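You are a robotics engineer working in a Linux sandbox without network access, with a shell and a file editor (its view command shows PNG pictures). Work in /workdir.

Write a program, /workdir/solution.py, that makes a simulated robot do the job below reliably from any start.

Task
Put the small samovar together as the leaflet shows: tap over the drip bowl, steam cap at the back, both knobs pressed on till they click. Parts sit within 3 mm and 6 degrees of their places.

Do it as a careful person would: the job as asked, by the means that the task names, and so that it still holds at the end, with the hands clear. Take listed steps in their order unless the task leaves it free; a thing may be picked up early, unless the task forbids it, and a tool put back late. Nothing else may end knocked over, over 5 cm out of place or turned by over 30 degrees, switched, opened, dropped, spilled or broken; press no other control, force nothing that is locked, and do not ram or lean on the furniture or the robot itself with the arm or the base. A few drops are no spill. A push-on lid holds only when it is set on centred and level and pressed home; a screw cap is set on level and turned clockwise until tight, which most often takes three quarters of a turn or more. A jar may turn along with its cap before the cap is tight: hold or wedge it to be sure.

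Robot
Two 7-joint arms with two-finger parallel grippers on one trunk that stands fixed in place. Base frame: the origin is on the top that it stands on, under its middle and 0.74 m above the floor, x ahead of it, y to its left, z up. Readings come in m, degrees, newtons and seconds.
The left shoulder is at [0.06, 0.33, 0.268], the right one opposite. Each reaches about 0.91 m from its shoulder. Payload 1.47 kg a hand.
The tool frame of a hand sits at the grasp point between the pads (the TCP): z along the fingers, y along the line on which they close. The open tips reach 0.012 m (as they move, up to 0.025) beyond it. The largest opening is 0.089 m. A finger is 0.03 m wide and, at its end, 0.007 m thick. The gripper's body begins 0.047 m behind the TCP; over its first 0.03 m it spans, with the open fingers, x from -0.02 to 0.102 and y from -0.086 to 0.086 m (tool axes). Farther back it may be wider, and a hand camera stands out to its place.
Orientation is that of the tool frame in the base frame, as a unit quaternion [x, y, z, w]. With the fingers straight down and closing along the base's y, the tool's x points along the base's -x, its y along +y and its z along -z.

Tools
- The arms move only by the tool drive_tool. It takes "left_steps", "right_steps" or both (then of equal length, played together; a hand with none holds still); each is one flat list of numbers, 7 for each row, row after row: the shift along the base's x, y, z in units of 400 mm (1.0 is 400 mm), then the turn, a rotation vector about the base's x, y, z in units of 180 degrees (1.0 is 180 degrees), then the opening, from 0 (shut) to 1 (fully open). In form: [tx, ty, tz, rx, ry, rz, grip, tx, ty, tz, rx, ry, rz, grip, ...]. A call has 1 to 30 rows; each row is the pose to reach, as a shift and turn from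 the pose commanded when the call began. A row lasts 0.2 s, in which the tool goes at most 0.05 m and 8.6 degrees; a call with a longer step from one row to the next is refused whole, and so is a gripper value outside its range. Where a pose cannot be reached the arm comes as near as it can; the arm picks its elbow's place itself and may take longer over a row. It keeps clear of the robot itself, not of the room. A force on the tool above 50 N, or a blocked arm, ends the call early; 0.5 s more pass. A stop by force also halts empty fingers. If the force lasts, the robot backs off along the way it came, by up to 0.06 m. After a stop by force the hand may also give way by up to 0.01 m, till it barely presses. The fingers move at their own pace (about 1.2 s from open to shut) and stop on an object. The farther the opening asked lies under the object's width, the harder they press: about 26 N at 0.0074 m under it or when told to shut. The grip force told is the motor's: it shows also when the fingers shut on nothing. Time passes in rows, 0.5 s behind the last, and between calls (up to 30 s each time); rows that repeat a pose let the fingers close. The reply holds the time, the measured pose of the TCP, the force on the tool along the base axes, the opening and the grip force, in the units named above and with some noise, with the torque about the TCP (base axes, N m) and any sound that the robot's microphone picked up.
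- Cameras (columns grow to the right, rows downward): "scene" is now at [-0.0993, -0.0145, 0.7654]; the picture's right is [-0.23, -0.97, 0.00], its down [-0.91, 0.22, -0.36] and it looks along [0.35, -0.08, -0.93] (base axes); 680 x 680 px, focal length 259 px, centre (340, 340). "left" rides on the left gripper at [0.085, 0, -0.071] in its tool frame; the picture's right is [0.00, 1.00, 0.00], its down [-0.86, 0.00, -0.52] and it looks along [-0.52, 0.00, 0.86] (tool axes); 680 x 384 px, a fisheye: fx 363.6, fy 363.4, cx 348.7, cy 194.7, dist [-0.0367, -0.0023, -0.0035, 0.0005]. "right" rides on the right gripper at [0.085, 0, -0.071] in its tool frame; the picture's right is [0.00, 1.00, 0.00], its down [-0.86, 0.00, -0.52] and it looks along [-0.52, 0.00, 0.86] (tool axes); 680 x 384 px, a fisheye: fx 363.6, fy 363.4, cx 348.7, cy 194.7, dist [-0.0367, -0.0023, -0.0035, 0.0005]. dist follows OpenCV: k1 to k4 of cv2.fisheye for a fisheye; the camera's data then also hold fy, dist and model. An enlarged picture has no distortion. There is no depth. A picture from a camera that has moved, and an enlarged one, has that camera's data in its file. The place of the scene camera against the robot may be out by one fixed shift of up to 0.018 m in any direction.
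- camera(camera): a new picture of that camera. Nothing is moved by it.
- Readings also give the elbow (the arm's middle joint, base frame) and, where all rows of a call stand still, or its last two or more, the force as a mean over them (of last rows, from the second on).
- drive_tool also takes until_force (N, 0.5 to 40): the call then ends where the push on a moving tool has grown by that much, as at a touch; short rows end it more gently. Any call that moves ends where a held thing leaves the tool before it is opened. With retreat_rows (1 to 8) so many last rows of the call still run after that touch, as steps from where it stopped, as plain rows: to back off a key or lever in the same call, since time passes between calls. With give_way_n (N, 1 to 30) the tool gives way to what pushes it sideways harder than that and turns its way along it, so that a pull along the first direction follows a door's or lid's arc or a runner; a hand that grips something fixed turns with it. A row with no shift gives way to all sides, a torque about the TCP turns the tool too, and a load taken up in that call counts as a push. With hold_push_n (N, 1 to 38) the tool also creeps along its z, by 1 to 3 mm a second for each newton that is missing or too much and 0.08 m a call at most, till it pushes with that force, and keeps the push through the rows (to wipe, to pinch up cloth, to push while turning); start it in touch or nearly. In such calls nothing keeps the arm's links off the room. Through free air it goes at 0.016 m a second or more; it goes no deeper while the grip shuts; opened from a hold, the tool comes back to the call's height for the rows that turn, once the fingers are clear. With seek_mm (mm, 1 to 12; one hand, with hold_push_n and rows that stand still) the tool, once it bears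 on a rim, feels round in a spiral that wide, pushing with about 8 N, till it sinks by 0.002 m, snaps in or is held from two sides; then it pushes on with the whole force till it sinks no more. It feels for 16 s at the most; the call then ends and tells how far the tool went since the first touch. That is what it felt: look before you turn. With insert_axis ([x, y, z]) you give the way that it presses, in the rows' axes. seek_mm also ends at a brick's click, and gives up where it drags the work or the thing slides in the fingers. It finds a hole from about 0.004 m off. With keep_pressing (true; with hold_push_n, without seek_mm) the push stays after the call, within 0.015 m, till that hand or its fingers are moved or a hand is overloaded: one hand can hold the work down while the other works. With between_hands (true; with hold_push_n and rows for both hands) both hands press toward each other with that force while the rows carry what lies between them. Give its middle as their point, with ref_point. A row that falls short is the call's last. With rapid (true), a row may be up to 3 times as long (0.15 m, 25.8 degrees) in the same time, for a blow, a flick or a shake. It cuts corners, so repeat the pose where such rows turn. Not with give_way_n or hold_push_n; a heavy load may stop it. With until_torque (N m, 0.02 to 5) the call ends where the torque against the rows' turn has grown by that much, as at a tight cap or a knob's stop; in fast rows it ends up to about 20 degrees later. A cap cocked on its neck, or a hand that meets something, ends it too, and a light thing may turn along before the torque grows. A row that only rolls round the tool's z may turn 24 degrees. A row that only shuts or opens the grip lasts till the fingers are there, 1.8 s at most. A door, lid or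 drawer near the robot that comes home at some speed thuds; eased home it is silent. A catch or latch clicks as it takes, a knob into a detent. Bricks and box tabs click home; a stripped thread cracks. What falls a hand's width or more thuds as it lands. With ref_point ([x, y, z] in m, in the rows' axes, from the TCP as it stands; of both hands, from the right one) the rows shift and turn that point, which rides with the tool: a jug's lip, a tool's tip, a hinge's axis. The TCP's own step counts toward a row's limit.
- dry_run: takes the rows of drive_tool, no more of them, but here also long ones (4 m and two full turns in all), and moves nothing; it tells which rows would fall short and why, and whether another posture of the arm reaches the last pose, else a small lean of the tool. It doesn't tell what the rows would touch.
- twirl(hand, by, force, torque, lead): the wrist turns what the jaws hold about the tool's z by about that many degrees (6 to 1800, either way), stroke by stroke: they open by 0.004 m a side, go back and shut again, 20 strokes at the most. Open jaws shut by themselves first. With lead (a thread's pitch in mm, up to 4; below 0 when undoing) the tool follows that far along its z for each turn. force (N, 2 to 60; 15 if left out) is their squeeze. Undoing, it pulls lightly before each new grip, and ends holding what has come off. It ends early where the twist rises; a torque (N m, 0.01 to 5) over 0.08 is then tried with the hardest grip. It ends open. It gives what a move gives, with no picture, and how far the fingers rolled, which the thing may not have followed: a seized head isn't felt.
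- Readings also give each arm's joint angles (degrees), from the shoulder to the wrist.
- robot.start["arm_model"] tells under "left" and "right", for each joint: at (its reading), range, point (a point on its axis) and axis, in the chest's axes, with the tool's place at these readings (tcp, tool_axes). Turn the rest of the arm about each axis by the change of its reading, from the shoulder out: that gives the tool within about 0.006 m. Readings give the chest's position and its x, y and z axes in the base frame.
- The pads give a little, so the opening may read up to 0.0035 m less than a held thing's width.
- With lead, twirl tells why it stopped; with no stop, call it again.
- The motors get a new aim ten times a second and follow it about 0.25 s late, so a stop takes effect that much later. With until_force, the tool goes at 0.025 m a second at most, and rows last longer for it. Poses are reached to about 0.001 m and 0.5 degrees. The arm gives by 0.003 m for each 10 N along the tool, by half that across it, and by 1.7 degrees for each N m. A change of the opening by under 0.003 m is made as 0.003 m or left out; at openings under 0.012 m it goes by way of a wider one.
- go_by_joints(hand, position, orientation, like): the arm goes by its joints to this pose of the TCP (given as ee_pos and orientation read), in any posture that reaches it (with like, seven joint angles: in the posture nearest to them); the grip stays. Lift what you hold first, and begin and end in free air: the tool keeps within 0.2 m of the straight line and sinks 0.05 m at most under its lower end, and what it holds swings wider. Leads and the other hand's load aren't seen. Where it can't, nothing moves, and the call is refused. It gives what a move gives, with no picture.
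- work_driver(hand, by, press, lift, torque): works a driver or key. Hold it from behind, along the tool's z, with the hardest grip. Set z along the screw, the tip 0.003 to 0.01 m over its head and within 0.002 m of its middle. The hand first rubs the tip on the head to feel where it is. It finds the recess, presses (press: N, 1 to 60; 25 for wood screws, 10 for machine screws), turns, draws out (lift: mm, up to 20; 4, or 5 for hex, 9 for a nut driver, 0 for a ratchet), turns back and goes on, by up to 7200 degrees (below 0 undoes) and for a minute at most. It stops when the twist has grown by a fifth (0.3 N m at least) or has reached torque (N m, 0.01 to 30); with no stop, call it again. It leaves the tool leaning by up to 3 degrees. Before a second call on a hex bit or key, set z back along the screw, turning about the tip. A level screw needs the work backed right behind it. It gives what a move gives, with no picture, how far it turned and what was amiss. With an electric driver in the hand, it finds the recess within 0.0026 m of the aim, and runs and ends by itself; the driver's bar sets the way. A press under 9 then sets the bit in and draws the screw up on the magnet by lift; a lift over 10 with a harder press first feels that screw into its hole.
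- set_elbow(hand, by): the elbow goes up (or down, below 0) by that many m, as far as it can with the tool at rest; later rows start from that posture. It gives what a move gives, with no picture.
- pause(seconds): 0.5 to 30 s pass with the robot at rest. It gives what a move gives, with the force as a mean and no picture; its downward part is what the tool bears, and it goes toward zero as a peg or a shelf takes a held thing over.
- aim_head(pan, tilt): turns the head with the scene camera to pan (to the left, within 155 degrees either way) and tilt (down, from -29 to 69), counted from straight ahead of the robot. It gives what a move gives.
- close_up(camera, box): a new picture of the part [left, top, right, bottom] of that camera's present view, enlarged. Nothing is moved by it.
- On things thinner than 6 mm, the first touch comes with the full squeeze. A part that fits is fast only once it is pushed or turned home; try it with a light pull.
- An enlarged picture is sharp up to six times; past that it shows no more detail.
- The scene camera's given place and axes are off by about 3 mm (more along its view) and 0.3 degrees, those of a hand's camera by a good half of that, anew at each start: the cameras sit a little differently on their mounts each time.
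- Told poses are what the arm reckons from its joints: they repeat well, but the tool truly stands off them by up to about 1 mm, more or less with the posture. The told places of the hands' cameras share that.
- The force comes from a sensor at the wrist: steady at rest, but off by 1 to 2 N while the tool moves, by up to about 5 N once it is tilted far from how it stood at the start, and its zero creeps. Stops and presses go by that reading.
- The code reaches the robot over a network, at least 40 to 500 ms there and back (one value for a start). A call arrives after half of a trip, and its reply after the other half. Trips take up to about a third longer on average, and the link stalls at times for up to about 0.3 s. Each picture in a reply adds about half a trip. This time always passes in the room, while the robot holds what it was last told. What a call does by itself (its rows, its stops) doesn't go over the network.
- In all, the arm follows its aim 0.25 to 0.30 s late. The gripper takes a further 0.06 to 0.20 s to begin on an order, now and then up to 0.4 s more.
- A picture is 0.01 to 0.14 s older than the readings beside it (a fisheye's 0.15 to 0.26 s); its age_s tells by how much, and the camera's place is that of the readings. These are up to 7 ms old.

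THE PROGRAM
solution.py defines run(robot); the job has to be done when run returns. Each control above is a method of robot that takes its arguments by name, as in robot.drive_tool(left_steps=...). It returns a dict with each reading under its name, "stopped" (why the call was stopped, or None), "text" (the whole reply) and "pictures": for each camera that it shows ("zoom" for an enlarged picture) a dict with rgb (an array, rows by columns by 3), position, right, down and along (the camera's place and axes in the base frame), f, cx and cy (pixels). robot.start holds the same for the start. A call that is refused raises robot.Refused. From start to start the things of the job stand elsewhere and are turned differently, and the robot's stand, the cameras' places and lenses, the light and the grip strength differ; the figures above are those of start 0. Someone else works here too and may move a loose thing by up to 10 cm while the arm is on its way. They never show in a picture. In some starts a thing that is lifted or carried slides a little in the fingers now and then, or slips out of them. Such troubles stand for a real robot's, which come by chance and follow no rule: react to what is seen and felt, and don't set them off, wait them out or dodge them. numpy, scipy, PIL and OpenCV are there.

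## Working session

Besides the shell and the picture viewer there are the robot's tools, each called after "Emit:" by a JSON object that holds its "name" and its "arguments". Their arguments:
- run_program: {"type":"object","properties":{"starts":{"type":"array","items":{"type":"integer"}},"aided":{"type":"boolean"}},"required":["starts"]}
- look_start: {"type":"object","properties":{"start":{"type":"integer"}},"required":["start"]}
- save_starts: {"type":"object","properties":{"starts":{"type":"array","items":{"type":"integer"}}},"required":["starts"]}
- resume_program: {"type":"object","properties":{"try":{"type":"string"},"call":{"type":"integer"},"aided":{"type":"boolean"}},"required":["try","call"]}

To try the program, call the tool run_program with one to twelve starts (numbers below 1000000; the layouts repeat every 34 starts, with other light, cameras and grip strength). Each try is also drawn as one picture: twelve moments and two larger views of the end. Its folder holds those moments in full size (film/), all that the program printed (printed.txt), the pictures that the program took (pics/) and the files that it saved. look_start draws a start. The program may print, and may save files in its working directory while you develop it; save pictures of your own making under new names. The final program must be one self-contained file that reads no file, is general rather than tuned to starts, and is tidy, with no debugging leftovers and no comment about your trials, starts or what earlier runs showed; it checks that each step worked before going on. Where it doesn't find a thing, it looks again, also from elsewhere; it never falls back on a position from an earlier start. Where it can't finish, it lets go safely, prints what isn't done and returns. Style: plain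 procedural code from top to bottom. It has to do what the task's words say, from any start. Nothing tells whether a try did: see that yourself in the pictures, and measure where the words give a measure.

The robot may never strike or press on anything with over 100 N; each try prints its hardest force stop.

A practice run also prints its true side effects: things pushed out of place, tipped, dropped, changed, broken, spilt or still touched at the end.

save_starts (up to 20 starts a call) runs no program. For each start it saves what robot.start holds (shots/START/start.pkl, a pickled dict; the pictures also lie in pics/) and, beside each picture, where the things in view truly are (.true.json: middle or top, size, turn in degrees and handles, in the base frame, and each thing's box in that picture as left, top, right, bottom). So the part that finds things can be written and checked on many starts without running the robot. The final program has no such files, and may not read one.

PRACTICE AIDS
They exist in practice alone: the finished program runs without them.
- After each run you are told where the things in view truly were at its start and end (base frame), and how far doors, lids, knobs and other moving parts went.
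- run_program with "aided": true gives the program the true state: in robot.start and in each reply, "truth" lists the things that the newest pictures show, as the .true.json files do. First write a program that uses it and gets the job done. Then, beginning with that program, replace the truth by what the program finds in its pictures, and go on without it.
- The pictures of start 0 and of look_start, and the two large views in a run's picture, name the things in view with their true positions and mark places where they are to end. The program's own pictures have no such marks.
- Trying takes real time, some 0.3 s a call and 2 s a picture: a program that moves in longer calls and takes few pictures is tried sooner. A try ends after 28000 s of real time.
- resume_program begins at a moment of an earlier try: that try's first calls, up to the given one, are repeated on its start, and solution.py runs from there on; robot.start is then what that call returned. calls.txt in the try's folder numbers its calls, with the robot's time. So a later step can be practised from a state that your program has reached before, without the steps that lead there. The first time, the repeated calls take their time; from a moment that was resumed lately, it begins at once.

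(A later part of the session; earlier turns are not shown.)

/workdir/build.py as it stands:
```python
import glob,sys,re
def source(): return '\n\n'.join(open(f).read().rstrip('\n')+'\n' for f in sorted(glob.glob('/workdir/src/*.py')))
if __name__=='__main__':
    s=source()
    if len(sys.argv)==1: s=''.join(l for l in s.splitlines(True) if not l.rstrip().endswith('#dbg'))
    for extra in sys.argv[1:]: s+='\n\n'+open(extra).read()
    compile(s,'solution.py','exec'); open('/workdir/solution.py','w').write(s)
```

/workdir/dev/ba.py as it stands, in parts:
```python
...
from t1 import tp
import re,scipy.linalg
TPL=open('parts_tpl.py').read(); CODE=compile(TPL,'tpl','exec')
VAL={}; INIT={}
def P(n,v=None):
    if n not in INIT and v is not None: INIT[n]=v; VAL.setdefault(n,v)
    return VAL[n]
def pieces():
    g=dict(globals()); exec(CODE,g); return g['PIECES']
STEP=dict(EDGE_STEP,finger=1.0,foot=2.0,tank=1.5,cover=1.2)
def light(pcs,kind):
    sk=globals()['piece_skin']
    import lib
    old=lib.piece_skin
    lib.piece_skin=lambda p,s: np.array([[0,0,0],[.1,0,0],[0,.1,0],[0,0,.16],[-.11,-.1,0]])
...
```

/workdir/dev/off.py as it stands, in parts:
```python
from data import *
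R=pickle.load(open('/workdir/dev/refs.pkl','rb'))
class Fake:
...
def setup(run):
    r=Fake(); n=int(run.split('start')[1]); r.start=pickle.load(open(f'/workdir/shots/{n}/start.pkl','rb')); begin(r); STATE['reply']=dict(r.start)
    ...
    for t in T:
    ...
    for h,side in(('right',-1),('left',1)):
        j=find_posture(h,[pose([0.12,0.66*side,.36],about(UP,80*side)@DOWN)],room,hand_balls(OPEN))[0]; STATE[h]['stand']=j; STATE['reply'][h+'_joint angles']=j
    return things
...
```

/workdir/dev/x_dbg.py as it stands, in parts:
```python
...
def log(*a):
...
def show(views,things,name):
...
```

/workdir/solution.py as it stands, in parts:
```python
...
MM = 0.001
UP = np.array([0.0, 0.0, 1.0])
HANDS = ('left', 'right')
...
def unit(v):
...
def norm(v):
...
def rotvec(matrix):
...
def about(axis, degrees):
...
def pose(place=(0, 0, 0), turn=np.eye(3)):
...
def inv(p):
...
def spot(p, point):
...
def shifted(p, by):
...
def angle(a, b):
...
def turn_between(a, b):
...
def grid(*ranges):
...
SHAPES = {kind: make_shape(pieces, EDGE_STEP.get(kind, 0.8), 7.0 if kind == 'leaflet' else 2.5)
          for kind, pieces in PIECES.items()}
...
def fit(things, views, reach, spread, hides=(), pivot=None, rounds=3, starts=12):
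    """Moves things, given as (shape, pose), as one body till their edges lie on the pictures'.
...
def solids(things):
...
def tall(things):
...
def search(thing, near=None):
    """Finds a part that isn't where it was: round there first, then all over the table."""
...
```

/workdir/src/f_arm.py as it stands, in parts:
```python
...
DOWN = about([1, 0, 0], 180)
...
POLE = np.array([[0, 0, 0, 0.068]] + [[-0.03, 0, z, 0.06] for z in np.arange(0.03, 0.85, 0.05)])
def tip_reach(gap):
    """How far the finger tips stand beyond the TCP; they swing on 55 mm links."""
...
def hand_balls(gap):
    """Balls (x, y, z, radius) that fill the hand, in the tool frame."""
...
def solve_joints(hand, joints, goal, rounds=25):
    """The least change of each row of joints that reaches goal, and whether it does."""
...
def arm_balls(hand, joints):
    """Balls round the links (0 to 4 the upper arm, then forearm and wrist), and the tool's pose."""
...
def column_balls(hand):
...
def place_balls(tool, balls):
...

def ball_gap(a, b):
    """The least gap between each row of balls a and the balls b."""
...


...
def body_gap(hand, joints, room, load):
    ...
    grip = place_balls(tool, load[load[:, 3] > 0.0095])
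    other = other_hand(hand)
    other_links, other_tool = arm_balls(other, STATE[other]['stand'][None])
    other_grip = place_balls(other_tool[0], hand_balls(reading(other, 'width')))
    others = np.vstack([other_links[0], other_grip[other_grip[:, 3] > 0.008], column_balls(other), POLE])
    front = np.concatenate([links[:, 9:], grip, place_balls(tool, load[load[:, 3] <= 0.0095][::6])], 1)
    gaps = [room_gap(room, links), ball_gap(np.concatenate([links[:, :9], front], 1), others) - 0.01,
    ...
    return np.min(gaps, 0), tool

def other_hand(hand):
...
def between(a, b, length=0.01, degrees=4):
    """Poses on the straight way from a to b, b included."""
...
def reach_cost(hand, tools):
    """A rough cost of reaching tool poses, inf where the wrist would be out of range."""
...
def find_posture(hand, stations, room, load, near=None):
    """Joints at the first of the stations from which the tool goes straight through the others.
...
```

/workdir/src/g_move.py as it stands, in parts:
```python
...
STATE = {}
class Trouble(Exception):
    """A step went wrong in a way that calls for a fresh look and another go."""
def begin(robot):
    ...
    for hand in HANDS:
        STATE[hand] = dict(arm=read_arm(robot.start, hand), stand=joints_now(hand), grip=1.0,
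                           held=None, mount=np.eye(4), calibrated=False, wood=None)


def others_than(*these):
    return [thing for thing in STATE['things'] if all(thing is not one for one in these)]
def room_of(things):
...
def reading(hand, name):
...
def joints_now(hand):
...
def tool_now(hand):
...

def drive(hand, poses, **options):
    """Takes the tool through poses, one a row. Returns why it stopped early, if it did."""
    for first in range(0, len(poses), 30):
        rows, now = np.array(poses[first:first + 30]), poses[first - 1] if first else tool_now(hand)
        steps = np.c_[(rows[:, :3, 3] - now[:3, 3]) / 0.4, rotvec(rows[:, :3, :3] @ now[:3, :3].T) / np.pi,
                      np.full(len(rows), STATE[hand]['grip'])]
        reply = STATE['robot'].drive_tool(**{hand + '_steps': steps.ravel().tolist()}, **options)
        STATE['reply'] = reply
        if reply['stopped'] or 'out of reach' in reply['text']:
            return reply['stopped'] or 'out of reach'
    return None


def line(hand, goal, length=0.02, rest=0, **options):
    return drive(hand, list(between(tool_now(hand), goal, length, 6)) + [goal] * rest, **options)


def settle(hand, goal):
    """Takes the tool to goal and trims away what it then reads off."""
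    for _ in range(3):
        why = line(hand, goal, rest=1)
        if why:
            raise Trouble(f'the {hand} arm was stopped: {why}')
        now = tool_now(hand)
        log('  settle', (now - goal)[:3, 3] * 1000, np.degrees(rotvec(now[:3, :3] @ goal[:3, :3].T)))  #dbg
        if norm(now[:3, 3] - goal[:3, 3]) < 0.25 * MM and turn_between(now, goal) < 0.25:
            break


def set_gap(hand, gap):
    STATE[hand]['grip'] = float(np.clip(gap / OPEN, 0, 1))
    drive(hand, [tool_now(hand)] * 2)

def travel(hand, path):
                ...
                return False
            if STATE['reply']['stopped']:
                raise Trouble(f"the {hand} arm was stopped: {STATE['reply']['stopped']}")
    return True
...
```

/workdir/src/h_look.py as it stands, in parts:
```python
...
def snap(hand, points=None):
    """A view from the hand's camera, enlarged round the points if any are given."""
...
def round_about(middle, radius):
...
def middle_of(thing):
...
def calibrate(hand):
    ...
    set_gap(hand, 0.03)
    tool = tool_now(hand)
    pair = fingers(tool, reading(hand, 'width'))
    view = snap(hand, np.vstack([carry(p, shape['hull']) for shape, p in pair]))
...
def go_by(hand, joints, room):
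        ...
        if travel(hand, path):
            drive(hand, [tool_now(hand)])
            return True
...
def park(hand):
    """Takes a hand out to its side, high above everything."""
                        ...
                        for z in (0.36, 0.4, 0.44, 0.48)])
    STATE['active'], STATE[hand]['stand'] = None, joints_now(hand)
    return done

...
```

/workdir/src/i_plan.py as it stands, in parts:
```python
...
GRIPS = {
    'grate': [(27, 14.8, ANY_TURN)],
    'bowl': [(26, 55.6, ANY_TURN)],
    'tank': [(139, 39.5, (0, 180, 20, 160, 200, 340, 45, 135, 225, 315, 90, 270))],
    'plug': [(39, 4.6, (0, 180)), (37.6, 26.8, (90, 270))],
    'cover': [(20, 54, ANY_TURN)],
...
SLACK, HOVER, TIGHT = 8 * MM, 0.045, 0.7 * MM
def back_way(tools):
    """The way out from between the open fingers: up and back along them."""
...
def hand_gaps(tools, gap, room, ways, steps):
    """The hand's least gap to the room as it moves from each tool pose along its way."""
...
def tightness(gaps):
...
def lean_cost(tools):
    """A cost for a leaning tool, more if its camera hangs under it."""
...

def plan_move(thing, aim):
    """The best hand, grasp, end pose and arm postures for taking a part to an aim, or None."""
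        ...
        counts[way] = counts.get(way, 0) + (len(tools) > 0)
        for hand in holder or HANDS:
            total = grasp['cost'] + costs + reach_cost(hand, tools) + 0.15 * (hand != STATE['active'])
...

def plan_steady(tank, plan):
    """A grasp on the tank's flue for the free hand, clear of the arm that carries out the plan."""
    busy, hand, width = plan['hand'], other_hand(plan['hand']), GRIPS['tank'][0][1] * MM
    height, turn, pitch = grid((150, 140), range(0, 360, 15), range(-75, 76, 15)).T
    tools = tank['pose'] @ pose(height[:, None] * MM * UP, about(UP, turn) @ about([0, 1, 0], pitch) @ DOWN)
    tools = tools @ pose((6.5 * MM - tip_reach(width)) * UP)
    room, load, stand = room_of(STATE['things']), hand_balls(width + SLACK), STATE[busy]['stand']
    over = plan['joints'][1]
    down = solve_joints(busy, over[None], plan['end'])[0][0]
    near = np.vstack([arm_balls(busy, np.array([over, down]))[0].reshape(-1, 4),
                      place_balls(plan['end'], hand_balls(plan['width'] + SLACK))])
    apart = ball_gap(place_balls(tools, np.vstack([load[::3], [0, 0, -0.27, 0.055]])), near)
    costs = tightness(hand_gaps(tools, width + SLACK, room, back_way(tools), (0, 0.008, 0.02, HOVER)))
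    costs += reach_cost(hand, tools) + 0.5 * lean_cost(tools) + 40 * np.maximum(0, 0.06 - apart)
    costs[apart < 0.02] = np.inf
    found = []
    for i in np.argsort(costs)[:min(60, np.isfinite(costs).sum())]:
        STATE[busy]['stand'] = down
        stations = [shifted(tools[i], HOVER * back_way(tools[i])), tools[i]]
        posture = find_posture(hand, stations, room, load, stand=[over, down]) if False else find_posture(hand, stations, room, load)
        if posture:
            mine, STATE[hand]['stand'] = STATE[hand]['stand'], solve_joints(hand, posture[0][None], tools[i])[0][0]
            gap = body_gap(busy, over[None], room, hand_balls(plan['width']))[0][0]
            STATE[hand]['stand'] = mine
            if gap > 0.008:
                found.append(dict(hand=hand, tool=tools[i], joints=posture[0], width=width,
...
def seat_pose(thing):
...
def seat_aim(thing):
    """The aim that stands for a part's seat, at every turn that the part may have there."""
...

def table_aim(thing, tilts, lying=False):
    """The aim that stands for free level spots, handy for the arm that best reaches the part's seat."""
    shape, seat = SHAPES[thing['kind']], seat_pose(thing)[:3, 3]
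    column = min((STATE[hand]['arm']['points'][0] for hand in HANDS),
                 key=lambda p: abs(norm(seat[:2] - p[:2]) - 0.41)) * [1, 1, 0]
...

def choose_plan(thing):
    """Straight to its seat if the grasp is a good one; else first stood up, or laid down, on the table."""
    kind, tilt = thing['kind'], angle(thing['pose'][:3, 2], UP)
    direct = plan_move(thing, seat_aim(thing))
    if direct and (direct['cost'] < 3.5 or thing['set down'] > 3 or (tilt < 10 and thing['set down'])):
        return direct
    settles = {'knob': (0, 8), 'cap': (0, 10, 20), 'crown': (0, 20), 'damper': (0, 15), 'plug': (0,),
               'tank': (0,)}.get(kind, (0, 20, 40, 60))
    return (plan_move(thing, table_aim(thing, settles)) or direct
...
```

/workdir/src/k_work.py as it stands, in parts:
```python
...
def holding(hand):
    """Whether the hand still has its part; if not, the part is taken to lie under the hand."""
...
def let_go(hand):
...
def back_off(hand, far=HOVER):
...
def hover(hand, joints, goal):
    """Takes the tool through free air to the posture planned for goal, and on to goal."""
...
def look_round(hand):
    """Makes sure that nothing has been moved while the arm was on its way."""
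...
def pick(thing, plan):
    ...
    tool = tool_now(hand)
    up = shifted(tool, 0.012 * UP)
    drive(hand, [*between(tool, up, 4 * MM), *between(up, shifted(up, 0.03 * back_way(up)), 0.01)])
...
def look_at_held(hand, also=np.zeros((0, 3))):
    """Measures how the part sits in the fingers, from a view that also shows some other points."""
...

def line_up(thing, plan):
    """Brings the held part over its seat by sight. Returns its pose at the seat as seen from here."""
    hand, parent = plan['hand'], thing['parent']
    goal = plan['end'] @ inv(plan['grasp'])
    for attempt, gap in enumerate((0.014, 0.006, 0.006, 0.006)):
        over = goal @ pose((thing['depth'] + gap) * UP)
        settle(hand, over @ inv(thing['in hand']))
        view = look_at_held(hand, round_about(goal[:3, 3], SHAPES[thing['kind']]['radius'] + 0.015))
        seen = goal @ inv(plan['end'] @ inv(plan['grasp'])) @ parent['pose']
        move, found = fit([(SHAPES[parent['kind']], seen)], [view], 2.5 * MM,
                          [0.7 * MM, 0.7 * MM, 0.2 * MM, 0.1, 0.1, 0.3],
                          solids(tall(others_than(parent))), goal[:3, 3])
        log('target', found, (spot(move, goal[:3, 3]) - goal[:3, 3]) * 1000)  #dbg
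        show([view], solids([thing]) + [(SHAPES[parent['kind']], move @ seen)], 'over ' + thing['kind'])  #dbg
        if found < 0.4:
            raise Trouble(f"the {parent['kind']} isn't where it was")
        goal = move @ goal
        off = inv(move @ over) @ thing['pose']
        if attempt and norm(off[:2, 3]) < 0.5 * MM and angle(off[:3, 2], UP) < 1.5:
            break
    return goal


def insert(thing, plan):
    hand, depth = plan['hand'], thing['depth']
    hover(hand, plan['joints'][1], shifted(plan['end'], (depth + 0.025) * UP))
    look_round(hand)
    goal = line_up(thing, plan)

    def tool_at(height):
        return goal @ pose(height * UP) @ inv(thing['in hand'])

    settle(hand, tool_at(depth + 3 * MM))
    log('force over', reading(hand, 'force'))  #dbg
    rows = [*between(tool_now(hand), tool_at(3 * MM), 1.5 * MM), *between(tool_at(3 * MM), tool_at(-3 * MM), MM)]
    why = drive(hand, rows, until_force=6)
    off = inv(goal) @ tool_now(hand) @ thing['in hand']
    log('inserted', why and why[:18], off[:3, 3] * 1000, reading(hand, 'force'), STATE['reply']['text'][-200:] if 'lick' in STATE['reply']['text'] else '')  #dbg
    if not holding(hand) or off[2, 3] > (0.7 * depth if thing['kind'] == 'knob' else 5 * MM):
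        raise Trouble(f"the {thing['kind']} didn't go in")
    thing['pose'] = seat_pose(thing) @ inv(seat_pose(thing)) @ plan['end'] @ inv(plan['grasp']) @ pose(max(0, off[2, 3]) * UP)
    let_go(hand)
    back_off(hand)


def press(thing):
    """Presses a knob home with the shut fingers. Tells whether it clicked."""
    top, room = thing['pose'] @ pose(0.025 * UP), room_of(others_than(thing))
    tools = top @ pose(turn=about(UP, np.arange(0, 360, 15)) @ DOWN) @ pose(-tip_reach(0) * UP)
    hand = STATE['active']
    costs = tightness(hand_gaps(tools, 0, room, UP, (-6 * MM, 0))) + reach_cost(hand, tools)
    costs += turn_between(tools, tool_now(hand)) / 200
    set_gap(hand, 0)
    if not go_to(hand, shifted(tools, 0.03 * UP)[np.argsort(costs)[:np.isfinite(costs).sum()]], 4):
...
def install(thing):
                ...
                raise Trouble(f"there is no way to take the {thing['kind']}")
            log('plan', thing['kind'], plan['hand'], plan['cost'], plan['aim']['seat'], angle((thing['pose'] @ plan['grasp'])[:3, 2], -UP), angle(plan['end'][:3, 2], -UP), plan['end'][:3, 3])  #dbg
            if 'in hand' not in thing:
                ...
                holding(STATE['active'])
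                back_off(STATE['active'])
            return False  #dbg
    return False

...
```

```bash
cd /workdir && python - <<'EOF'
import re
def sub(path,a,b):
    s=open(path).read(); assert s.count(a)==1,(path,a,s.count(a)); open(path,'w').write(s.replace(a,b))
def func(path,name,new):
    s=open(path).read(); m=re.search(r'^def '+name+r'\(.*?(?=^\S(?<!\))|\Z)',s,re.S|re.M) if False else None
    i=s.index('def '+name+'('); m=re.search(r'\n\n\n(?=\S)',s[i:]); j=i+m.start() if m else len(s)
    open(path,'w').write(s[:i]+new.strip('\n')+(s[j:] if m else '\n'))
open('dev/ed.py','w').write('''import re
def sub(path,a,b):
    path='/workdir/src/'+path; s=open(path).read(); assert s.count(a)==1,(path,a,s.count(a)); open(path,'w').write(s.replace(a,b))
def func(path,name,new):
    path='/workdir/src/'+path; s=open(path).read(); i=s.index('def '+name+'('); m=re.search(r'\\n\\n\\n(?=\\S)',s[i:]); j=i+m.start() if m else len(s)
    open(path,'w').write(s[:i]+new.strip('\\n')+(s[j:] if m else '\\n') if new else s[:i]+s[j:].lstrip('\\n'))
''')
EOF
cat > /tmp/e.py <<'EOF'
import sys; sys.path.insert(0,'/workdir/dev')
from ed import *
sub('g_move.py',"""stand=joints_now(hand), grip=1.0,
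                           held=None,""","""stand=joints_now(hand), aim=tool_now(hand),
                           grip=1.0, held=None,""")
func('g_move.py','drive','''
def drive(hand, poses, **options):
    """Takes the tool through poses, one a row. Returns why it stopped early, if it did."""
    me = STATE[hand]
    for first in range(0, len(poses), 30):
        rows, aim = np.array(poses[first:first + 30]), me['aim']
        steps = np.c_[(rows[:, :3, 3] - aim[:3, 3]) / 0.4, rotvec(rows[:, :3, :3] @ aim[:3, :3].T) / np.pi,
                      np.full(len(rows), me['grip'])]
        reply = STATE['robot'].drive_tool(**{hand + '_steps': steps.ravel().tolist()}, **options)
        STATE['reply'], me['aim'] = reply, rows[-1]
        if any(w in reply['text'] for w in ('click', 'thud', 'sound', 'heard')): log('  SOUND', [l for l in reply['text'].split('\\n') if any(w in l for w in ('click', 'thud', 'sound', 'heard'))])  #dbg
        if reply['stopped'] or 'out of reach' in reply['text']:
            if 'as much as was asked' not in str(reply['stopped']): log('  STOP', reply['stopped'] or reply['text'][-300:])  #dbg
            way = np.concatenate([between(a, b, 0.2 * MM, 0.5) for a, b in zip([aim, *rows], rows)])
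            now = tool_now(hand)
            me['aim'] = way[np.argmin(norm(way[:, :3, 3] - now[:3, 3]) + turn_between(way, now) * MM / 5)]
            return reply['stopped'] or 'out of reach'
    return None
''')
func('g_move.py','line','''
def line(hand, goal, length=0.02, rest=0, **options):
    return drive(hand, list(between(STATE[hand]['aim'], goal, length, 6)) + [goal] * rest, **options)
''')
func('g_move.py','settle','''
def settle(hand, goal):
    """Takes the tool to goal through free air, and trims it if it then reads clearly off."""
    for _ in range(3):
        why = line(hand, goal, rest=1)
        if why:
            raise Trouble(f'the {hand} arm was stopped: {why}')
        now = tool_now(hand)
        if norm(now[:3, 3] - goal[:3, 3]) < 1.1 * MM and turn_between(now, goal) < 0.8:
            break
        log('  settle', (now - goal)[:3, 3] * 1000, np.degrees(rotvec(now[:3, :3] @ goal[:3, :3].T)))  #dbg
        STATE[hand]['aim'] = now
''')
sub('g_move.py',"drive(hand, [tool_now(hand)] * 2)","drive(hand, [STATE[hand]['aim']] * 2)")
sub('g_move.py',"""            if STATE['reply']['stopped']:
                raise""","""            STATE[hand]['aim'] = tool_now(hand) if STATE['reply']['stopped'] else goal
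            if STATE['reply']['stopped']:
                raise""")
sub('h_look.py',"drive(hand, [tool_now(hand)])","drive(hand, [STATE[hand]['aim']])")
func('i_plan.py','plan_steady','''
def plan_steady(tank, plan):
    """A grasp on the tank's flue for the free hand, clear of the arm that carries out the plan."""
    busy, hand, width = plan['hand'], other_hand(plan['hand']), GRIPS['tank'][0][1] * MM
    height, turn, pitch = grid((150, 140), range(0, 360, 15), range(-75, 76, 15)).T
    tools = pose(height[:, None] * MM * UP, about(UP, turn) @ about([0, 1, 0], pitch) @ DOWN)
    tools = tank['pose'] @ tools @ pose((6.5 * MM - tip_reach(width)) * UP)
    room, load = room_of(STATE['things']), hand_balls(width + SLACK)
    joints = np.vstack([plan['joints'][1], solve_joints(busy, plan['joints'][1][None], plan['end'])[0]])
    beside = np.vstack([robot_part(busy, q, plan['width'] + SLACK) for q in joints])
    apart = ball_gap(place_balls(tools, np.vstack([load[::3], [0, 0, -0.27, 0.055]])), beside)
    costs = tightness(hand_gaps(tools, width + SLACK, room, back_way(tools), (0, 0.008, 0.02, HOVER)))
    costs += reach_cost(hand, tools) + 0.5 * lean_cost(tools) + 40 * np.maximum(0, 0.06 - apart)
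    costs[apart < 0.02] = np.inf
    found, parked, STATE[busy]['balls'] = [], STATE[busy]['balls'], beside
    for i in np.argsort(costs)[:min(60, np.isfinite(costs).sum())]:
        posture = find_posture(hand, [shifted(tools[i], HOVER * back_way(tools[i])), tools[i]], room, load)
        if posture:
            found.append(dict(hand=hand, tool=tools[i], joints=posture[0], width=width,
                              cost=costs[i] + posture[1]))
        if len(found) > 4:
            break
    STATE[busy]['balls'] = parked
    return min(found, key=lambda f: f['cost']) if found else None
''')
sub('f_arm.py','''    other = other_hand(hand)
    other_links, other_tool = arm_balls(other, STATE[other]['stand'][None])
    other_grip = place_balls(other_tool[0], hand_balls(reading(other, 'width')))
    others = np.vstack([other_links[0], other_grip[other_grip[:, 3] > 0.008], column_balls(other), POLE])
''','''    others = np.vstack([STATE[other_hand(hand)]['balls'], column_balls(other_hand(hand)), POLE])
''')
sub('f_arm.py','def ball_gap(','''def robot_part(hand, joints, gap):
    """Balls round one arm and its hand."""
    links, tool = arm_balls(hand, joints[None])
    grip = hand_balls(gap)
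    return np.vstack([links[0], place_balls(tool[0], grip[grip[:, 3] > 0.005])])


def ball_gap(''')
sub('g_move.py',"stand=joints_now(hand), aim=tool_now(hand),\n                           grip=1.0, held=None, mount=np.eye(4), calibrated=False, wood=None)",
"aim=tool_now(hand), grip=1.0, held=None,\n                           mount=np.eye(4), calibrated=False, wood=None)\n        stand_by(hand)")
sub('g_move.py','def others_than(','''def stand_by(hand):
    """Notes where an arm stands while the other one works."""
    STATE['active'] = None
    STATE[hand]['balls'] = robot_part(hand, joints_now(hand), reading(hand, 'width'))


def others_than(''')
sub('h_look.py',"    STATE['active'], STATE[hand]['stand'] = None, joints_now(hand)\n","    stand_by(hand)\n")
sub('i_plan.py',"def plan_move(thing, aim):","def plan_move(thing, aim, hands=HANDS):")
sub('i_plan.py',"for hand in holder or HANDS:","for hand in holder or hands:")
sub('i_plan.py','''def table_aim(thing, tilts, lying=False):
    """The aim that stands for free level spots, handy for the arm that best reaches the part's seat."""''','''def table_aim(thing, tilts, lying=False, hands=HANDS):
    """The aim that stands for free level spots, handy for the arm that best reaches the part's seat."""''')
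sub('i_plan.py',"column = min((STATE[hand]['arm']['points'][0] for hand in HANDS),","column = min((STATE[hand]['arm']['points'][0] for hand in hands),")
sub('i_plan.py','''def choose_plan(thing):''','''def plug_plan(plug):
    """The plug goes in while the other hand steadies the tank; else it is stood up for that hand."""
    plans = [plan_move(plug, seat_aim(plug), [hand]) for hand in HANDS if STATE[other_hand(hand)]['held'] is None]
    plans = [dict(plan, steady=plan_steady(plug['parent'], plan)) for plan in plans if plan]
    for plan in plans:
        plan['cost'] += plan['steady']['cost'] if plan['steady'] else np.inf
    best = min(plans, key=lambda plan: plan['cost'], default=None)
    if best and best['cost'] < (4.5 if plug['set down'] == 0 else 7 if plug['set down'] < 3 else 99):
        return best
    tap = seat_pose(plug)[:3, 3] - plug['parent']['pose'][:3, 3]
    hand = max(HANDS, key=lambda h: unit(STATE[h]['arm']['points'][0] - plug['parent']['pose'][:3, 3]) @ tap)
    return plan_move(plug, table_aim(plug, (0,), hands=[hand])) or (best if best and best['steady'] else None)


def choose_plan(thing):''')
sub('i_plan.py',"""    direct = plan_move(thing, seat_aim(thing))
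""","""    if kind == 'plug':
        return plug_plan(thing)
    direct = plan_move(thing, seat_aim(thing))
""")
sub('i_plan.py',"'damper': (0, 15), 'plug': (0,),\n               'tank': (0,)}","'damper': (0, 15),\n               'tank': (0,)}")

func('k_work.py','line_up','''
def line_up(thing, plan):
    """Brings the held part over its seat by sight. Returns its pose at the seat as seen from here."""
    hand, parent = plan['hand'], thing['parent']
    planned = goal = plan['end'] @ inv(plan['grasp'])
    for attempt, gap in enumerate((0.014, 0.006, 0.006)):
        tool = goal @ pose((thing['depth'] + gap) * UP) @ inv(thing['in hand'])
        settle(hand, tool)
        view = look_at_held(hand, round_about(goal[:3, 3], SHAPES[thing['kind']]['radius'] + 0.015))
        seen = goal @ inv(planned) @ parent['pose']
        move, found = fit([(SHAPES[parent['kind']], seen)], [view], 2.5 * MM,
                          [0.7 * MM, 0.7 * MM, 0.2 * MM, 0.1, 0.1, 0.3],
                          solids(tall(others_than(parent))), goal[:3, 3])
        log('target', found, (spot(move, goal[:3, 3]) - goal[:3, 3]) * 1000)  #dbg
        show([view], solids([thing]) + [(SHAPES[parent['kind']], move @ seen)], 'over ' + thing['kind'])  #dbg
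        if found < 0.4:
            raise Trouble(f"the {parent['kind']} isn't where it was")
        goal = move @ goal
        off = inv(goal) @ tool @ thing['in hand']
        if attempt and norm(off[:2, 3]) < 1.5 * MM and angle(off[:3, 2], UP) < 2:
            break
    return goal


def steady(tank, plan):
    """Takes hold of the tank's flue, so that the tank can't rock."""
    hand, tool = plan['hand'], plan['tool']
    hover(hand, plan['joints'], shifted(tool, HOVER * back_way(tool)))
    set_gap(hand, plan['width'] + SLACK + 4 * MM)
    view = snap(hand, round_about(middle_of(tank), SHAPES['tank']['radius']))
    move, found = fit(solids([tank]), [view], 3 * MM, [MM, MM, 0.2 * MM, 0.1, 0.1, 0.5],
                      solids(tall(others_than(tank))))
    log('steady', found, (spot(move, middle_of(tank)) - middle_of(tank)) * 1000); show([view], [(SHAPES['tank'], move @ tank['pose'])], 'steady')  #dbg
    if found < 0.45:
        raise Trouble("the tank isn't where it was")
    tool = move @ tool
    settle(hand, shifted(tool, 0.022 * back_way(tool)))
    if line(hand, tool, 3 * MM, 1, until_force=5):
        raise Trouble('the fingers met something beside the flue')
    set_gap(hand, 0)
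    log('flue', reading(hand, 'width') * 1000, reading(hand, 'force'))  #dbg
    STATE['steadying'] = hand
    stand_by(hand)


def unsteady():
    """Lets go of the flue, once the other arm is out of the way."""
    hand = STATE.pop('steadying', None)
    if hand:
        park(other_hand(hand))
        STATE['active'] = hand
        set_gap(hand, GRIPS['tank'][0][1] * MM + SLACK + 4 * MM)
        back_off(hand)
''')
func('k_work.py','insert','''
def insert(thing, plan):
    """Sets the held part in, with a firm push if it has entered its seat but sits tight."""
    hand, depth, kind = plan['hand'], thing['depth'], thing['kind']
    if plan.get('steady'):
        steady(thing['parent'], plan['steady'])
    hover(hand, plan['joints'][1], shifted(plan['end'], (depth + 0.025) * UP))
    look_round(hand)
    goal = line_up(thing, plan)

    def tool_at(height):
        return goal @ pose(height * UP) @ inv(thing['in hand'])

    settle(hand, tool_at(depth + 3 * MM))
    clicked = False
    for force in (5, 10, 18, 28, 38):
        why = line(hand, tool_at(-(2 + 0.35 * force) * MM), 1.5 * MM, until_force=force)
        off = inv(goal) @ tool_now(hand) @ thing['in hand']
        clicked = clicked or 'click' in STATE['reply']['text']
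        log('inserted', force, why and why[:18], off[:3, 3] * 1000, reading(hand, 'force'), reading(hand, 'width') * 1000)  #dbg
        if clicked or off[2, 3] > depth - MM or (off[2, 3] < 1.2 * MM and kind != 'knob') or not holding(hand):
            break
    if holding(hand): show([look_at_held(hand)], solids([thing]), 'in ' + kind)  #dbg
    if not holding(hand) or off[2, 3] > 0.4 * depth:
        raise Trouble(f"the {kind} didn't go in")
    thing['pose'] = plan['end'] @ inv(plan['grasp']) @ pose(max(0, off[2, 3]) * UP)
    let_go(hand)
    back_off(hand)
    return clicked
''')
sub('k_work.py',"""            insert(thing, plan)
            if thing['kind'] == 'knob':
                press(thing)
""","""            clicked = insert(thing, plan)
            unsteady()
            if thing['kind'] == 'knob' and not clicked:
                press(thing)
""")
sub('k_work.py',"""                back_off(STATE['active'])
""","""                back_off(STATE['active'])
            unsteady()
""")
sub('k_work.py',"""    tool = tool_now(hand)
    up = shifted""","""    up = shifted""")
sub('k_work.py',"""    now = tool_now(hand)
    line(hand, shifted(now,""","""    now = STATE[hand]['aim']
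    line(hand, shifted(now,""")
sub('k_work.py',"plan['end'][:3, 3])  #dbg","plan['end'][:3, 3], plan.get('steady') and plan['steady']['cost'])  #dbg")
EOF
python /tmp/e.py && sed -i "s/STATE\[h\]\['stand'\]=j; STATE\['reply'\]\[h+'_joint angles'\]=j/STATE['reply'][h+'_joint angles']=j; stand_by(h)/" dev/off.py && python build.py dev/x_dbg.py && python -m pyflakes solution.py 2>&1 | head
```

```text
python3.13: No module named pyflakes
```

Emit:
{"name": "run_program", "arguments": {"starts": [7,12]}}

```text
start 7: the program ran to its end; ended at 932 s after 666 calls; force stops 0; side effects: none; picture: runs/020_start7/film.png
truly, at the start (base frame, m): samovar foot middle [0.427, -0.255, 0.03], turned 2.0 degrees; samovar tank middle [0.397, 0.214, 0.089], turned -136.0 degrees; drip bowl middle [0.234, 0.128, 0.024], turned -12.0 degrees; fire grate middle [0.424, 0.004, 0.026], turned -129.0 degrees; tap plug middle [0.466, -0.567, 0.036], turned -84.0 degrees; samovar cover middle [0.433, -0.481, 0.024], turned -92.0 degrees; steam cap middle [0.272, -0.635, 0.021], turned -6.0 degrees; samovar crown middle [0.241, -0.483, 0.029], turned 30.0 degrees; flue damper middle [0.219, -0.587, 0.029], turned -43.0 degrees; cover knob middle [0.276, -0.391, 0.019], turned -71.0 degrees; cover knob middle [0.356, -0.437, 0.019], turned 83.0 degrees; samovar leaflet middle [0.632, -0.238, 0.133], turned -90.0 degrees; samovar tank board middle [0.356, 0.096, 0.011], turned -88.0 degrees
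truly, at the end (base frame, m): samovar foot middle [0.427, -0.255, 0.03], turned 2.0 degrees; samovar tank middle [0.427, -0.249, 0.128], turned 2.0 degrees; drip bowl middle [0.429, -0.321, 0.022], turned -35.0 degrees; fire grate middle [0.427, -0.225, 0.053], turned 8.0 degrees; tap plug middle [0.429, -0.309, 0.109], turned 2.0 degrees; samovar cover middle [0.426, -0.224, 0.168], turned 3.0 degrees; steam cap middle [0.424, -0.181, 0.177], turned 28.0 degrees; samovar crown middle [0.427, -0.225, 0.202], turned 35.0 degrees; flue damper middle [0.427, -0.225, 0.22], turned -27.0 degrees; cover knob middle [0.469, -0.222, 0.178], turned -63.0 degrees; cover knob middle [0.383, -0.226, 0.179], turned 98.0 degrees

start 12: the program ran to its end; ended at 366 s after 259 calls; force stops 0; side effects: sam key is still touched; picture: runs/020_start12/film.png
truly, at the start (base frame, m): samovar foot middle [0.377, -0.225, 0.03], turned -10.0 degrees; samovar tank middle [0.384, 0.141, 0.089], turned 22.0 degrees; drip bowl middle [0.24, 0.138, 0.024], turned -172.0 degrees; fire grate middle [0.2, -0.003, 0.025], turned -135.0 degrees; tap plug middle [0.419, -0.613, 0.036], turned -86.0 degrees; samovar cover middle [0.435, -0.421, 0.024], turned -98.0 degrees; steam cap middle [0.248, -0.634, 0.021], turned -50.0 degrees; samovar crown middle [0.249, -0.512, 0.029], turned -55.0 degrees; flue damper middle [0.343, -0.521, 0.029], turned -178.0 degrees; cover knob middle [0.171, -0.383, 0.009], turned 63.0 degrees; cover knob middle [0.333, -0.465, 0.019], turned 57.0 degrees; samovar leaflet middle [0.628, -0.215, 0.133], turned -90.0 degrees; samovar tank board middle [0.349, 0.093, 0.011], turned -85.0 degrees
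truly, at the end (base frame, m): samovar foot middle [0.377, -0.225, 0.03], turned -10.0 degrees; samovar tank middle [0.379, -0.22, 0.128], turned -10.0 degrees; drip bowl middle [0.366, -0.291, 0.022], turned -152.0 degrees; tap plug middle [0.12, -0.661, 0.33], turned -170.0 degrees; samovar cover middle [0.435, -0.421, 0.024], turned -98.0 degrees; steam cap middle [0.248, -0.634, 0.021], turned -50.0 degrees; samovar crown middle [0.249, -0.512, 0.029], turned -55.0 degrees; flue damper middle [0.343, -0.521, 0.029], turned -178.0 degrees; cover knob middle [0.171, -0.383, 0.009], turned 63.0 degrees; cover knob middle [0.331, -0.463, 0.019], turned 135.0 degrees; samovar parts board middle [0.36, -0.525, 0.015], turned -90.0 degrees
the right arm finds no way
not done: plug, cover, cap, knob, knob, crown, damper
```

```bash
cd /workdir; grep -v "survey\|^[0-9]* path" runs/020_start7/log.txt | cut -c1-150; tail -12 runs/020_start12/log.txt | cut -c1-150
```

```text
108 inspect foot 2 0.88 0.86 [0.4255 -0.2251 0.0002 t0.2 y2.1]
119 inspect grate 2 0.80 0.71 [0.4253 0.0045 0.0099 t0.5 y-0.0]
119 plan grate right 0.35 True 0.49 0.15 [0.43 -0.22 0.08] None
131 before grasp 0.89 [-1.04 -0.22 -0.05]
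135 at grasp [-0.21 -0.63 -0.25] 0.21
136 gripped 14.80 14.80 [-0.20 0.10 0.30]
149 held 0.85 [-0.32 0.26 0.33] [-0.09 -0.95 -0.00]
149 target 0.84 [0.81 -0.67 0.13]
150 held 0.84 [-0.14 0.01 -0.15] [0.00 0.02 0.00]
150 target 0.83 [0.23 0.07 0.19]
156 inserted 5 stopped in row 21  [-0.53 -0.52 -0.23] [-0.30 0.00 0.70] 14.80
156 held 0.84 [0.31 -0.06 -0.11] [0.06 -0.18 -0.00]
169 parent foot 0.68 [0.21 -0.12 0.51]
169 seat grate 0.87 0.96 0.14 0.48 0
181 inspect bowl 2 0.90 0.90 [0.2343 0.1285 0.0111 t0.3 y0.0]
181 plan bowl right 0.27 True 0.26 0.30 [0.43 -0.32 0.05] None
192 before grasp 0.94 [0.12 -0.47 -0.01]
196 at grasp [0.22 -0.05 -0.05] 0.24
198 gripped 54.40 55.60 [-0.20 0.20 0.70]
209 held 0.90 [-0.29 0.12 0.76] [-0.10 -0.04 -0.00]
209 target 0.72 [0.41 -0.62 -0.05]
210 held 0.92 [-0.01 0.06 -0.37] [0.02 -0.06 -0.00]
210 target 0.78 [0.13 0.10 -0.02]
214 inserted 5 stopped in row 8 ( [0.85 0.98 -0.12] [-0.70 0.40 0.20] 53.60
214 held 0.89 [-1.13 -0.19 -0.18] [0.40 0.07 0.00]
225 parent foot 0.79 [1.07 -0.14 0.32]
225 seat bowl 0.86 0.38 -0.34 0.34 0
246 inspect tank 2 0.84 0.88 [0.4145 0.1965 0.0079 t0.3 y-136.5]
246 plan tank right 1.29 True 0.26 0.38 [0.43 -0.22 0.21] None
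267 before grasp 0.91 [0.13 1.33 0.83]
271 at grasp [0.22 -0.20 -0.22] 0.23
273 gripped 40.00 39.50 [-0.10 0.20 0.50]
288 held 0.90 [4.46 -0.13 -0.13] [0.11 1.92 -0.09]
288 target 0.94 [-0.77 -0.03 -0.01]
290 held 0.89 [-0.01 0.06 -0.18] [-0.02 0.07 0.03]
290 target 0.92 [-0.17 -0.22 0.00]
295 inserted 5 stopped in row 18  [0.07 0.69 -1.45] [-0.10 0.40 -4.50] 40.00
295 held 0.90 [0.18 0.26 -0.29] [-0.13 -0.01 0.02]
306 parent foot 0.93 [-0.93 0.06 -0.19]
306 seat tank 0.89 0.66 -0.64 0.33 0.49
318 inspect plug 2 0.83 0.82 [0.4665 -0.5676 0.0101 t0.3 y96.3]
318 plan plug right 1.35 True 0.29 0.16 [0.43 -0.31 0.14] 0.90
325 before grasp 0.89 [0.07 0.24 -0.16]
329 at grasp [0.11 -0.54 -0.05] 0.29
330 gripped 26.40 26.80 [-0.10 0.20 0.60]
347 steady 0.87 [0.60 -0.16 -0.84]
352 flue 40.00 [-1.80 -1.00 0.80]
359 held 0.82 [-0.17 0.42 -0.21] [-0.31 -1.06 0.17]
359 target 0.72 [-0.04 0.14 -0.31]
361 held 0.85 [0.10 -0.24 -0.31] [-0.02 -0.03 -0.07]
361 target 0.70 [0.06 -0.07 0.06]
365 inserted 5 stopped in row 11  [-0.53 0.11 12.80] [-0.50 0.40 -0.90] 26.40
368 inserted 10 stopped in row 13  [-0.61 0.21 0.50] [-0.50 0.50 0.70] 26.40
368 held 0.90 [0.08 0.01 -0.14] [-0.03 0.21 1.25]
400 parent tank 0.75 [0.59 0.34 0.25]
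400 seat plug 0.86 0.29 0.17 1.27 0.48
412 inspect cover 2 0.76 0.80 [0.4338 -0.4812 0.0111 t0.4 y-92.1]
412 plan cover right 0.23 True 0.38 0.31 [0.43 -0.22 0.19] None
421 before grasp 0.92 [0.02 -0.41 -0.78]
425 at grasp [-0.55 -0.20 0.06] 0.30
427 gripped 54.00 54.00 [-0.10 0.80 0.60]
434 held 0.89 [-0.13 0.10 0.18] [-0.23 -0.22 0.16]
434 target 0.85 [0.13 -0.72 -0.21]
435 held 0.90 [0.02 0.16 -0.02] [-0.02 -0.03 0.05]
435 target 0.82 [0.04 1.08 -0.14]
446 inserted 5 stopped in row 12  [0.29 -0.14 -0.66] [-0.10 0.80 0.90] 54.00
446 held 0.85 [0.26 0.12 -0.08] [0.01 0.10 0.02]
465 parent tank 0.76 [-0.29 -0.29 -0.35]
465 seat cover 0.83 0.45 -0.09 0.33 0.46
479 inspect cap 2 0.83 0.78 [0.2727 -0.6354 0.0099 t0.5 y-0.0]
479 plan cap right 0.70 True 0.52 0.43 [0.42 -0.18 0.19] None
484 before grasp 0.84 [0.27 -0.25 -0.13]
488 at grasp [-0.35 -0.62 -0.27] 0.13
489 gripped 18.00 17.80 [0.40 0.50 0.70]
499 held 0.82 [-0.41 0.06 0.85] [0.01 0.37 0.00]
499 target 0.89 [0.34 0.26 -0.33]
501 held 0.84 [-0.05 0.45 0.91] [-0.06 2.56 -0.00]
501 target 0.93 [0.04 0.03 -0.18]
502 held 0.84 [-0.50 0.17 0.18] [-0.05 0.60 -0.00]
502 target 0.92 [0.07 -0.23 -0.05]
506 inserted 5 stopped in row 13  [0.00 -0.20 0.73] [0.10 -0.60 0.90] 18.00
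506 held 0.83 [0.17 -0.30 0.12] [0.15 1.75 -0.00]
523 parent cover 0.69 [0.04 0.82 0.26]
523 seat cap 0.77 0.58 1.93 0.86 0
534 inspect knob 2 0.84 0.85 [0.2713 -0.3797 0.0200 t93.6 y-5.1]
534 plan knob right 7.89 False 41.48 44.50 [0.32 -0.07 0.03] None
552 before grasp 0.85 [-0.63 0.12 -0.02]
556 at grasp [-0.09 -0.02 0.26] 0.18
558 gripped 18.40 19.00 [0.10 0.40 0.30]
572 held 0.96 [0.95 0.13 0.67] [-0.00 5.70 0.00]
576 set down stopped in row 8 ( [-0.01 -0.19 1.36]
591 inspect knob 2 0.74 0.71 [0.3360 -0.0733 0.0011 t1.0 y-0.1]
591 plan knob right 0.53 True 0.95 0.27 [0.47 -0.22 0.20] None
606 before grasp 0.70 [-0.32 -0.20 -0.07]
610 at grasp [0.19 -0.42 -0.00] 0.14
612 gripped 18.80 19.00 [0.20 0.40 0.80]
623 held 0.87 [-1.05 -0.11 1.16] [-0.02 -1.01 0.00]
623 target 0.83 [-0.11 -0.01 -0.08]
624 held 0.85 [-0.34 0.24 0.22] [0.02 -0.54 -0.00]
624 target 0.88 [-0.37 -0.25 -0.02]
628 inserted 5 stopped in row 12  [-0.50 -0.81 1.88] [-0.30 0.20 2.50] 18.80
630   SOUND ['heard: snap']
630 inserted 10 stopped in row 5 ( [-0.16 -0.43 0.28] [-1.40 -0.70 0.30] 18.80
632 inserted 18 None [-0.19 -3.08 -0.44] [-0.50 -0.50 12.10] 18.80
633 inserted 28 None [-0.21 -4.87 -0.85] [0.70 -0.70 16.40] 18.80
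634 inserted 38 None [-0.68 -6.63 -1.46] [1.20 -0.50 19.60] 18.80
634 held 0.85 [-0.77 0.29 -0.99] [-0.29 -1.77 -0.00]
648 press stopped in row 9 ( 1.06 [0.10 0.10 1.40] []
650 press stopped in row 6 ( 1.06 [-0.20 0.10 1.70] []
651 press stopped in row 5 ( 1.06 [0.00 0.30 1.50] []
653 press stopped in row 7 ( 1.06 [0.00 0.20 1.70] []
655 press stopped in row 7 ( 1.06 [0.00 0.20 1.70] []
657 press stopped in row 7 ( 1.06 [0.10 0.20 1.60] []
659 press stopped in row 6 ( 1.06 [-0.20 0.30 1.70] []
661 press stopped in row 8 ( 1.06 [-0.10 0.20 1.80] []
663 press stopped in row 7 ( 1.06 [0.10 0.20 1.60] []
673 parent cover 0.84 [-0.14 -1.31 0.36]
673 seat knob 0.79 1.45 1.63 0.37 0
685 inspect knob 2 0.81 0.80 [0.3577 -0.4496 0.0207 t93.4 y-8.4]
685 plan knob right 6.46 False 18.57 67.00 [0.39 -0.51 0.04] None
700 before grasp 0.78 [0.42 0.52 -0.23]
705 at grasp [-0.44 0.22 0.06] 0.06
706 gripped 18.80 19.00 [0.50 0.20 1.00]
715 held 0.90 [-0.09 -0.17 1.42] [-0.36 0.82 -0.00]
718 set down None [0.28 0.15 0.35]
737 inspect knob 2 0.72 0.67 [0.3987 -0.4950 0.0097 t1.4 y0.0]
737 plan knob right 0.49 True 1.42 0.27 [0.38 -0.23 0.20] None
751 before grasp 0.66 [-0.05 0.27 -0.06]
755 at grasp [0.21 0.30 -0.05] 0.17
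756 gripped 18.80 19.00 [0.00 0.60 0.70]
768 held 0.84 [-0.82 0.09 0.87] [0.14 -1.32 -0.00]
768 target 0.83 [0.60 -0.05 -0.09]
769 held 0.84 [-0.20 0.21 0.01] [-0.08 0.02 0.00]
769 target 0.93 [-0.08 -0.10 -0.04]
772 inserted 5 stopped in row 7 ( [-0.01 0.15 8.33] [-0.20 0.50 0.80] 18.80
775 inserted 10 stopped in row 9 ( [-1.07 0.62 2.34] [0.40 0.10 1.20] 18.80
777 inserted 18 stopped in row 8 ( [-1.05 0.12 2.03] [-0.50 0.10 0.90] 18.80
780 inserted 28 None [-3.48 -0.43 -0.03] [-7.00 -2.50 22] 18.40
781 inserted 38 None [-3.79 -0.55 -0.83] [-9.40 -3.70 26] 18.40
781 held 0.97 [-5.35 -0.17 -2.76] [-0.08 -9.25 0.01]
794 press stopped in row 8 ( 1.59 [-0.10 0.40 1.40] []
796 press stopped in row 5 ( 1.59 [-0.30 0.30 1.60] []
797 press stopped in row 5 ( 1.59 [-0.60 0.20 1.60] []
799 press stopped in row 5 ( 1.59 [-0.40 0.40 1.60] []
800 press stopped in row 5 ( 1.59 [-0.70 0.20 1.50] []
802 press stopped in row 7 ( 1.59 [-0.20 0.30 1.50] []
804 press stopped in row 5 ( 1.69 [0.00 0.40 1.50] []
805 press stopped in row 5 ( 1.69 [-0.10 0.30 1.50] []
807 press stopped in row 5 ( 1.69 [-0.10 0.60 2.40] []
817 parent cover 0.74 [0.14 1.38 -0.61]
817 seat knob 0.72 0.65 3.80 0.92 0
826 inspect crown 2 0.83 0.85 [0.2415 -0.4826 0.0101 t0.1 y0.0]
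826 plan crown right 1.07 True 0.12 0.05 [0.43 -0.22 0.23] None
837 before grasp 0.87 [-0.26 -0.77 -0.78]
841 at grasp [0.21 0.29 0.21] 0.34
843 gripped 58.80 59.00 [-0.40 0.60 0.60]
852 held 0.87 [1.20 3.13 0.01] [-4.40 1.32 0.00]
852 target 0.94 [0.06 -1.03 -0.39]
853 held 0.87 [0.03 0.43 -0.18] [-0.19 -0.03 0.00]
853 target 0.93 [0.19 0.05 -0.15]
860 inserted 5 stopped in row 22  [-0.09 -0.44 -0.21] [-0.30 0.80 1.00] 58.40
860 held 0.92 [0.12 0.07 -0.05] [-0.16 0.06 0.00]
871 parent cover 0.73 [0.06 -1.08 -0.64]
871 seat crown 0.74 0.53 0.97 0.98 0
883 inspect damper 2 0.84 0.84 [0.2196 -0.5874 0.0101 t0.4 y0.0]
883 plan damper right 0.36 True 0.40 0.17 [0.43 -0.22 0.25] None
890 before grasp 0.92 [-0.07 -0.18 -0.18]
894 at grasp [-0.20 0.22 0.08] 0.18
895 gripped 17.60 17.70 [0.30 0.40 0.80]
907 held 0.86 [0.09 -0.05 -0.07] [0.07 -0.18 0.00]
907 target 0.77 [0.74 0.02 -0.01]
908 held 0.83 [0.27 0.39 0.24] [0.04 -0.12 -0.00]
908 target 0.81 [0.51 -0.04 -0.07]
912 inserted 5 stopped in row 10  [-0.26 -0.08 -0.34] [-1.30 0.70 1.10] 17.60
912 held 0.88 [-0.26 -0.63 -0.14] [0.64 0.37 0.00]
924 parent tank 0.66 [-0.02 -0.13 -0.03]
924 seat damper 0.77 0.70 0.50 1.39 0
285 inserted 5 stopped in row 18  [-0.93 -0.83 -1.26] [0.00 0.20 -5.10] 39.90
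285 held 0.89 [0.50 -0.03 -0.09] [0.02 0.21 -0.02]
296 parent foot 0.93 [0.11 -0.18 -0.20]
296 seat tank 0.88 1.11 -1.43 0.15 0.88
308 inspect plug 2 0.80 0.75 [0.4191 -0.6135 0.0097 t0.6 y-85.7]
308 plan plug right 1.50 True 0.55 0.14 [0.37 -0.28 0.14] 0.85
320 before grasp 0.84 [0.24 -0.06 0.02]
324 at grasp [0.24 -0.50 0.02] 0.33
325 gripped 26.20 26.80 [0.00 0.20 0.20]
341 steady 0.89 [0.65 -1.13 -0.00]
347 flue 39.90 [0.00 0.30 0.70]
350 TROUBLE the right arm finds no way
```

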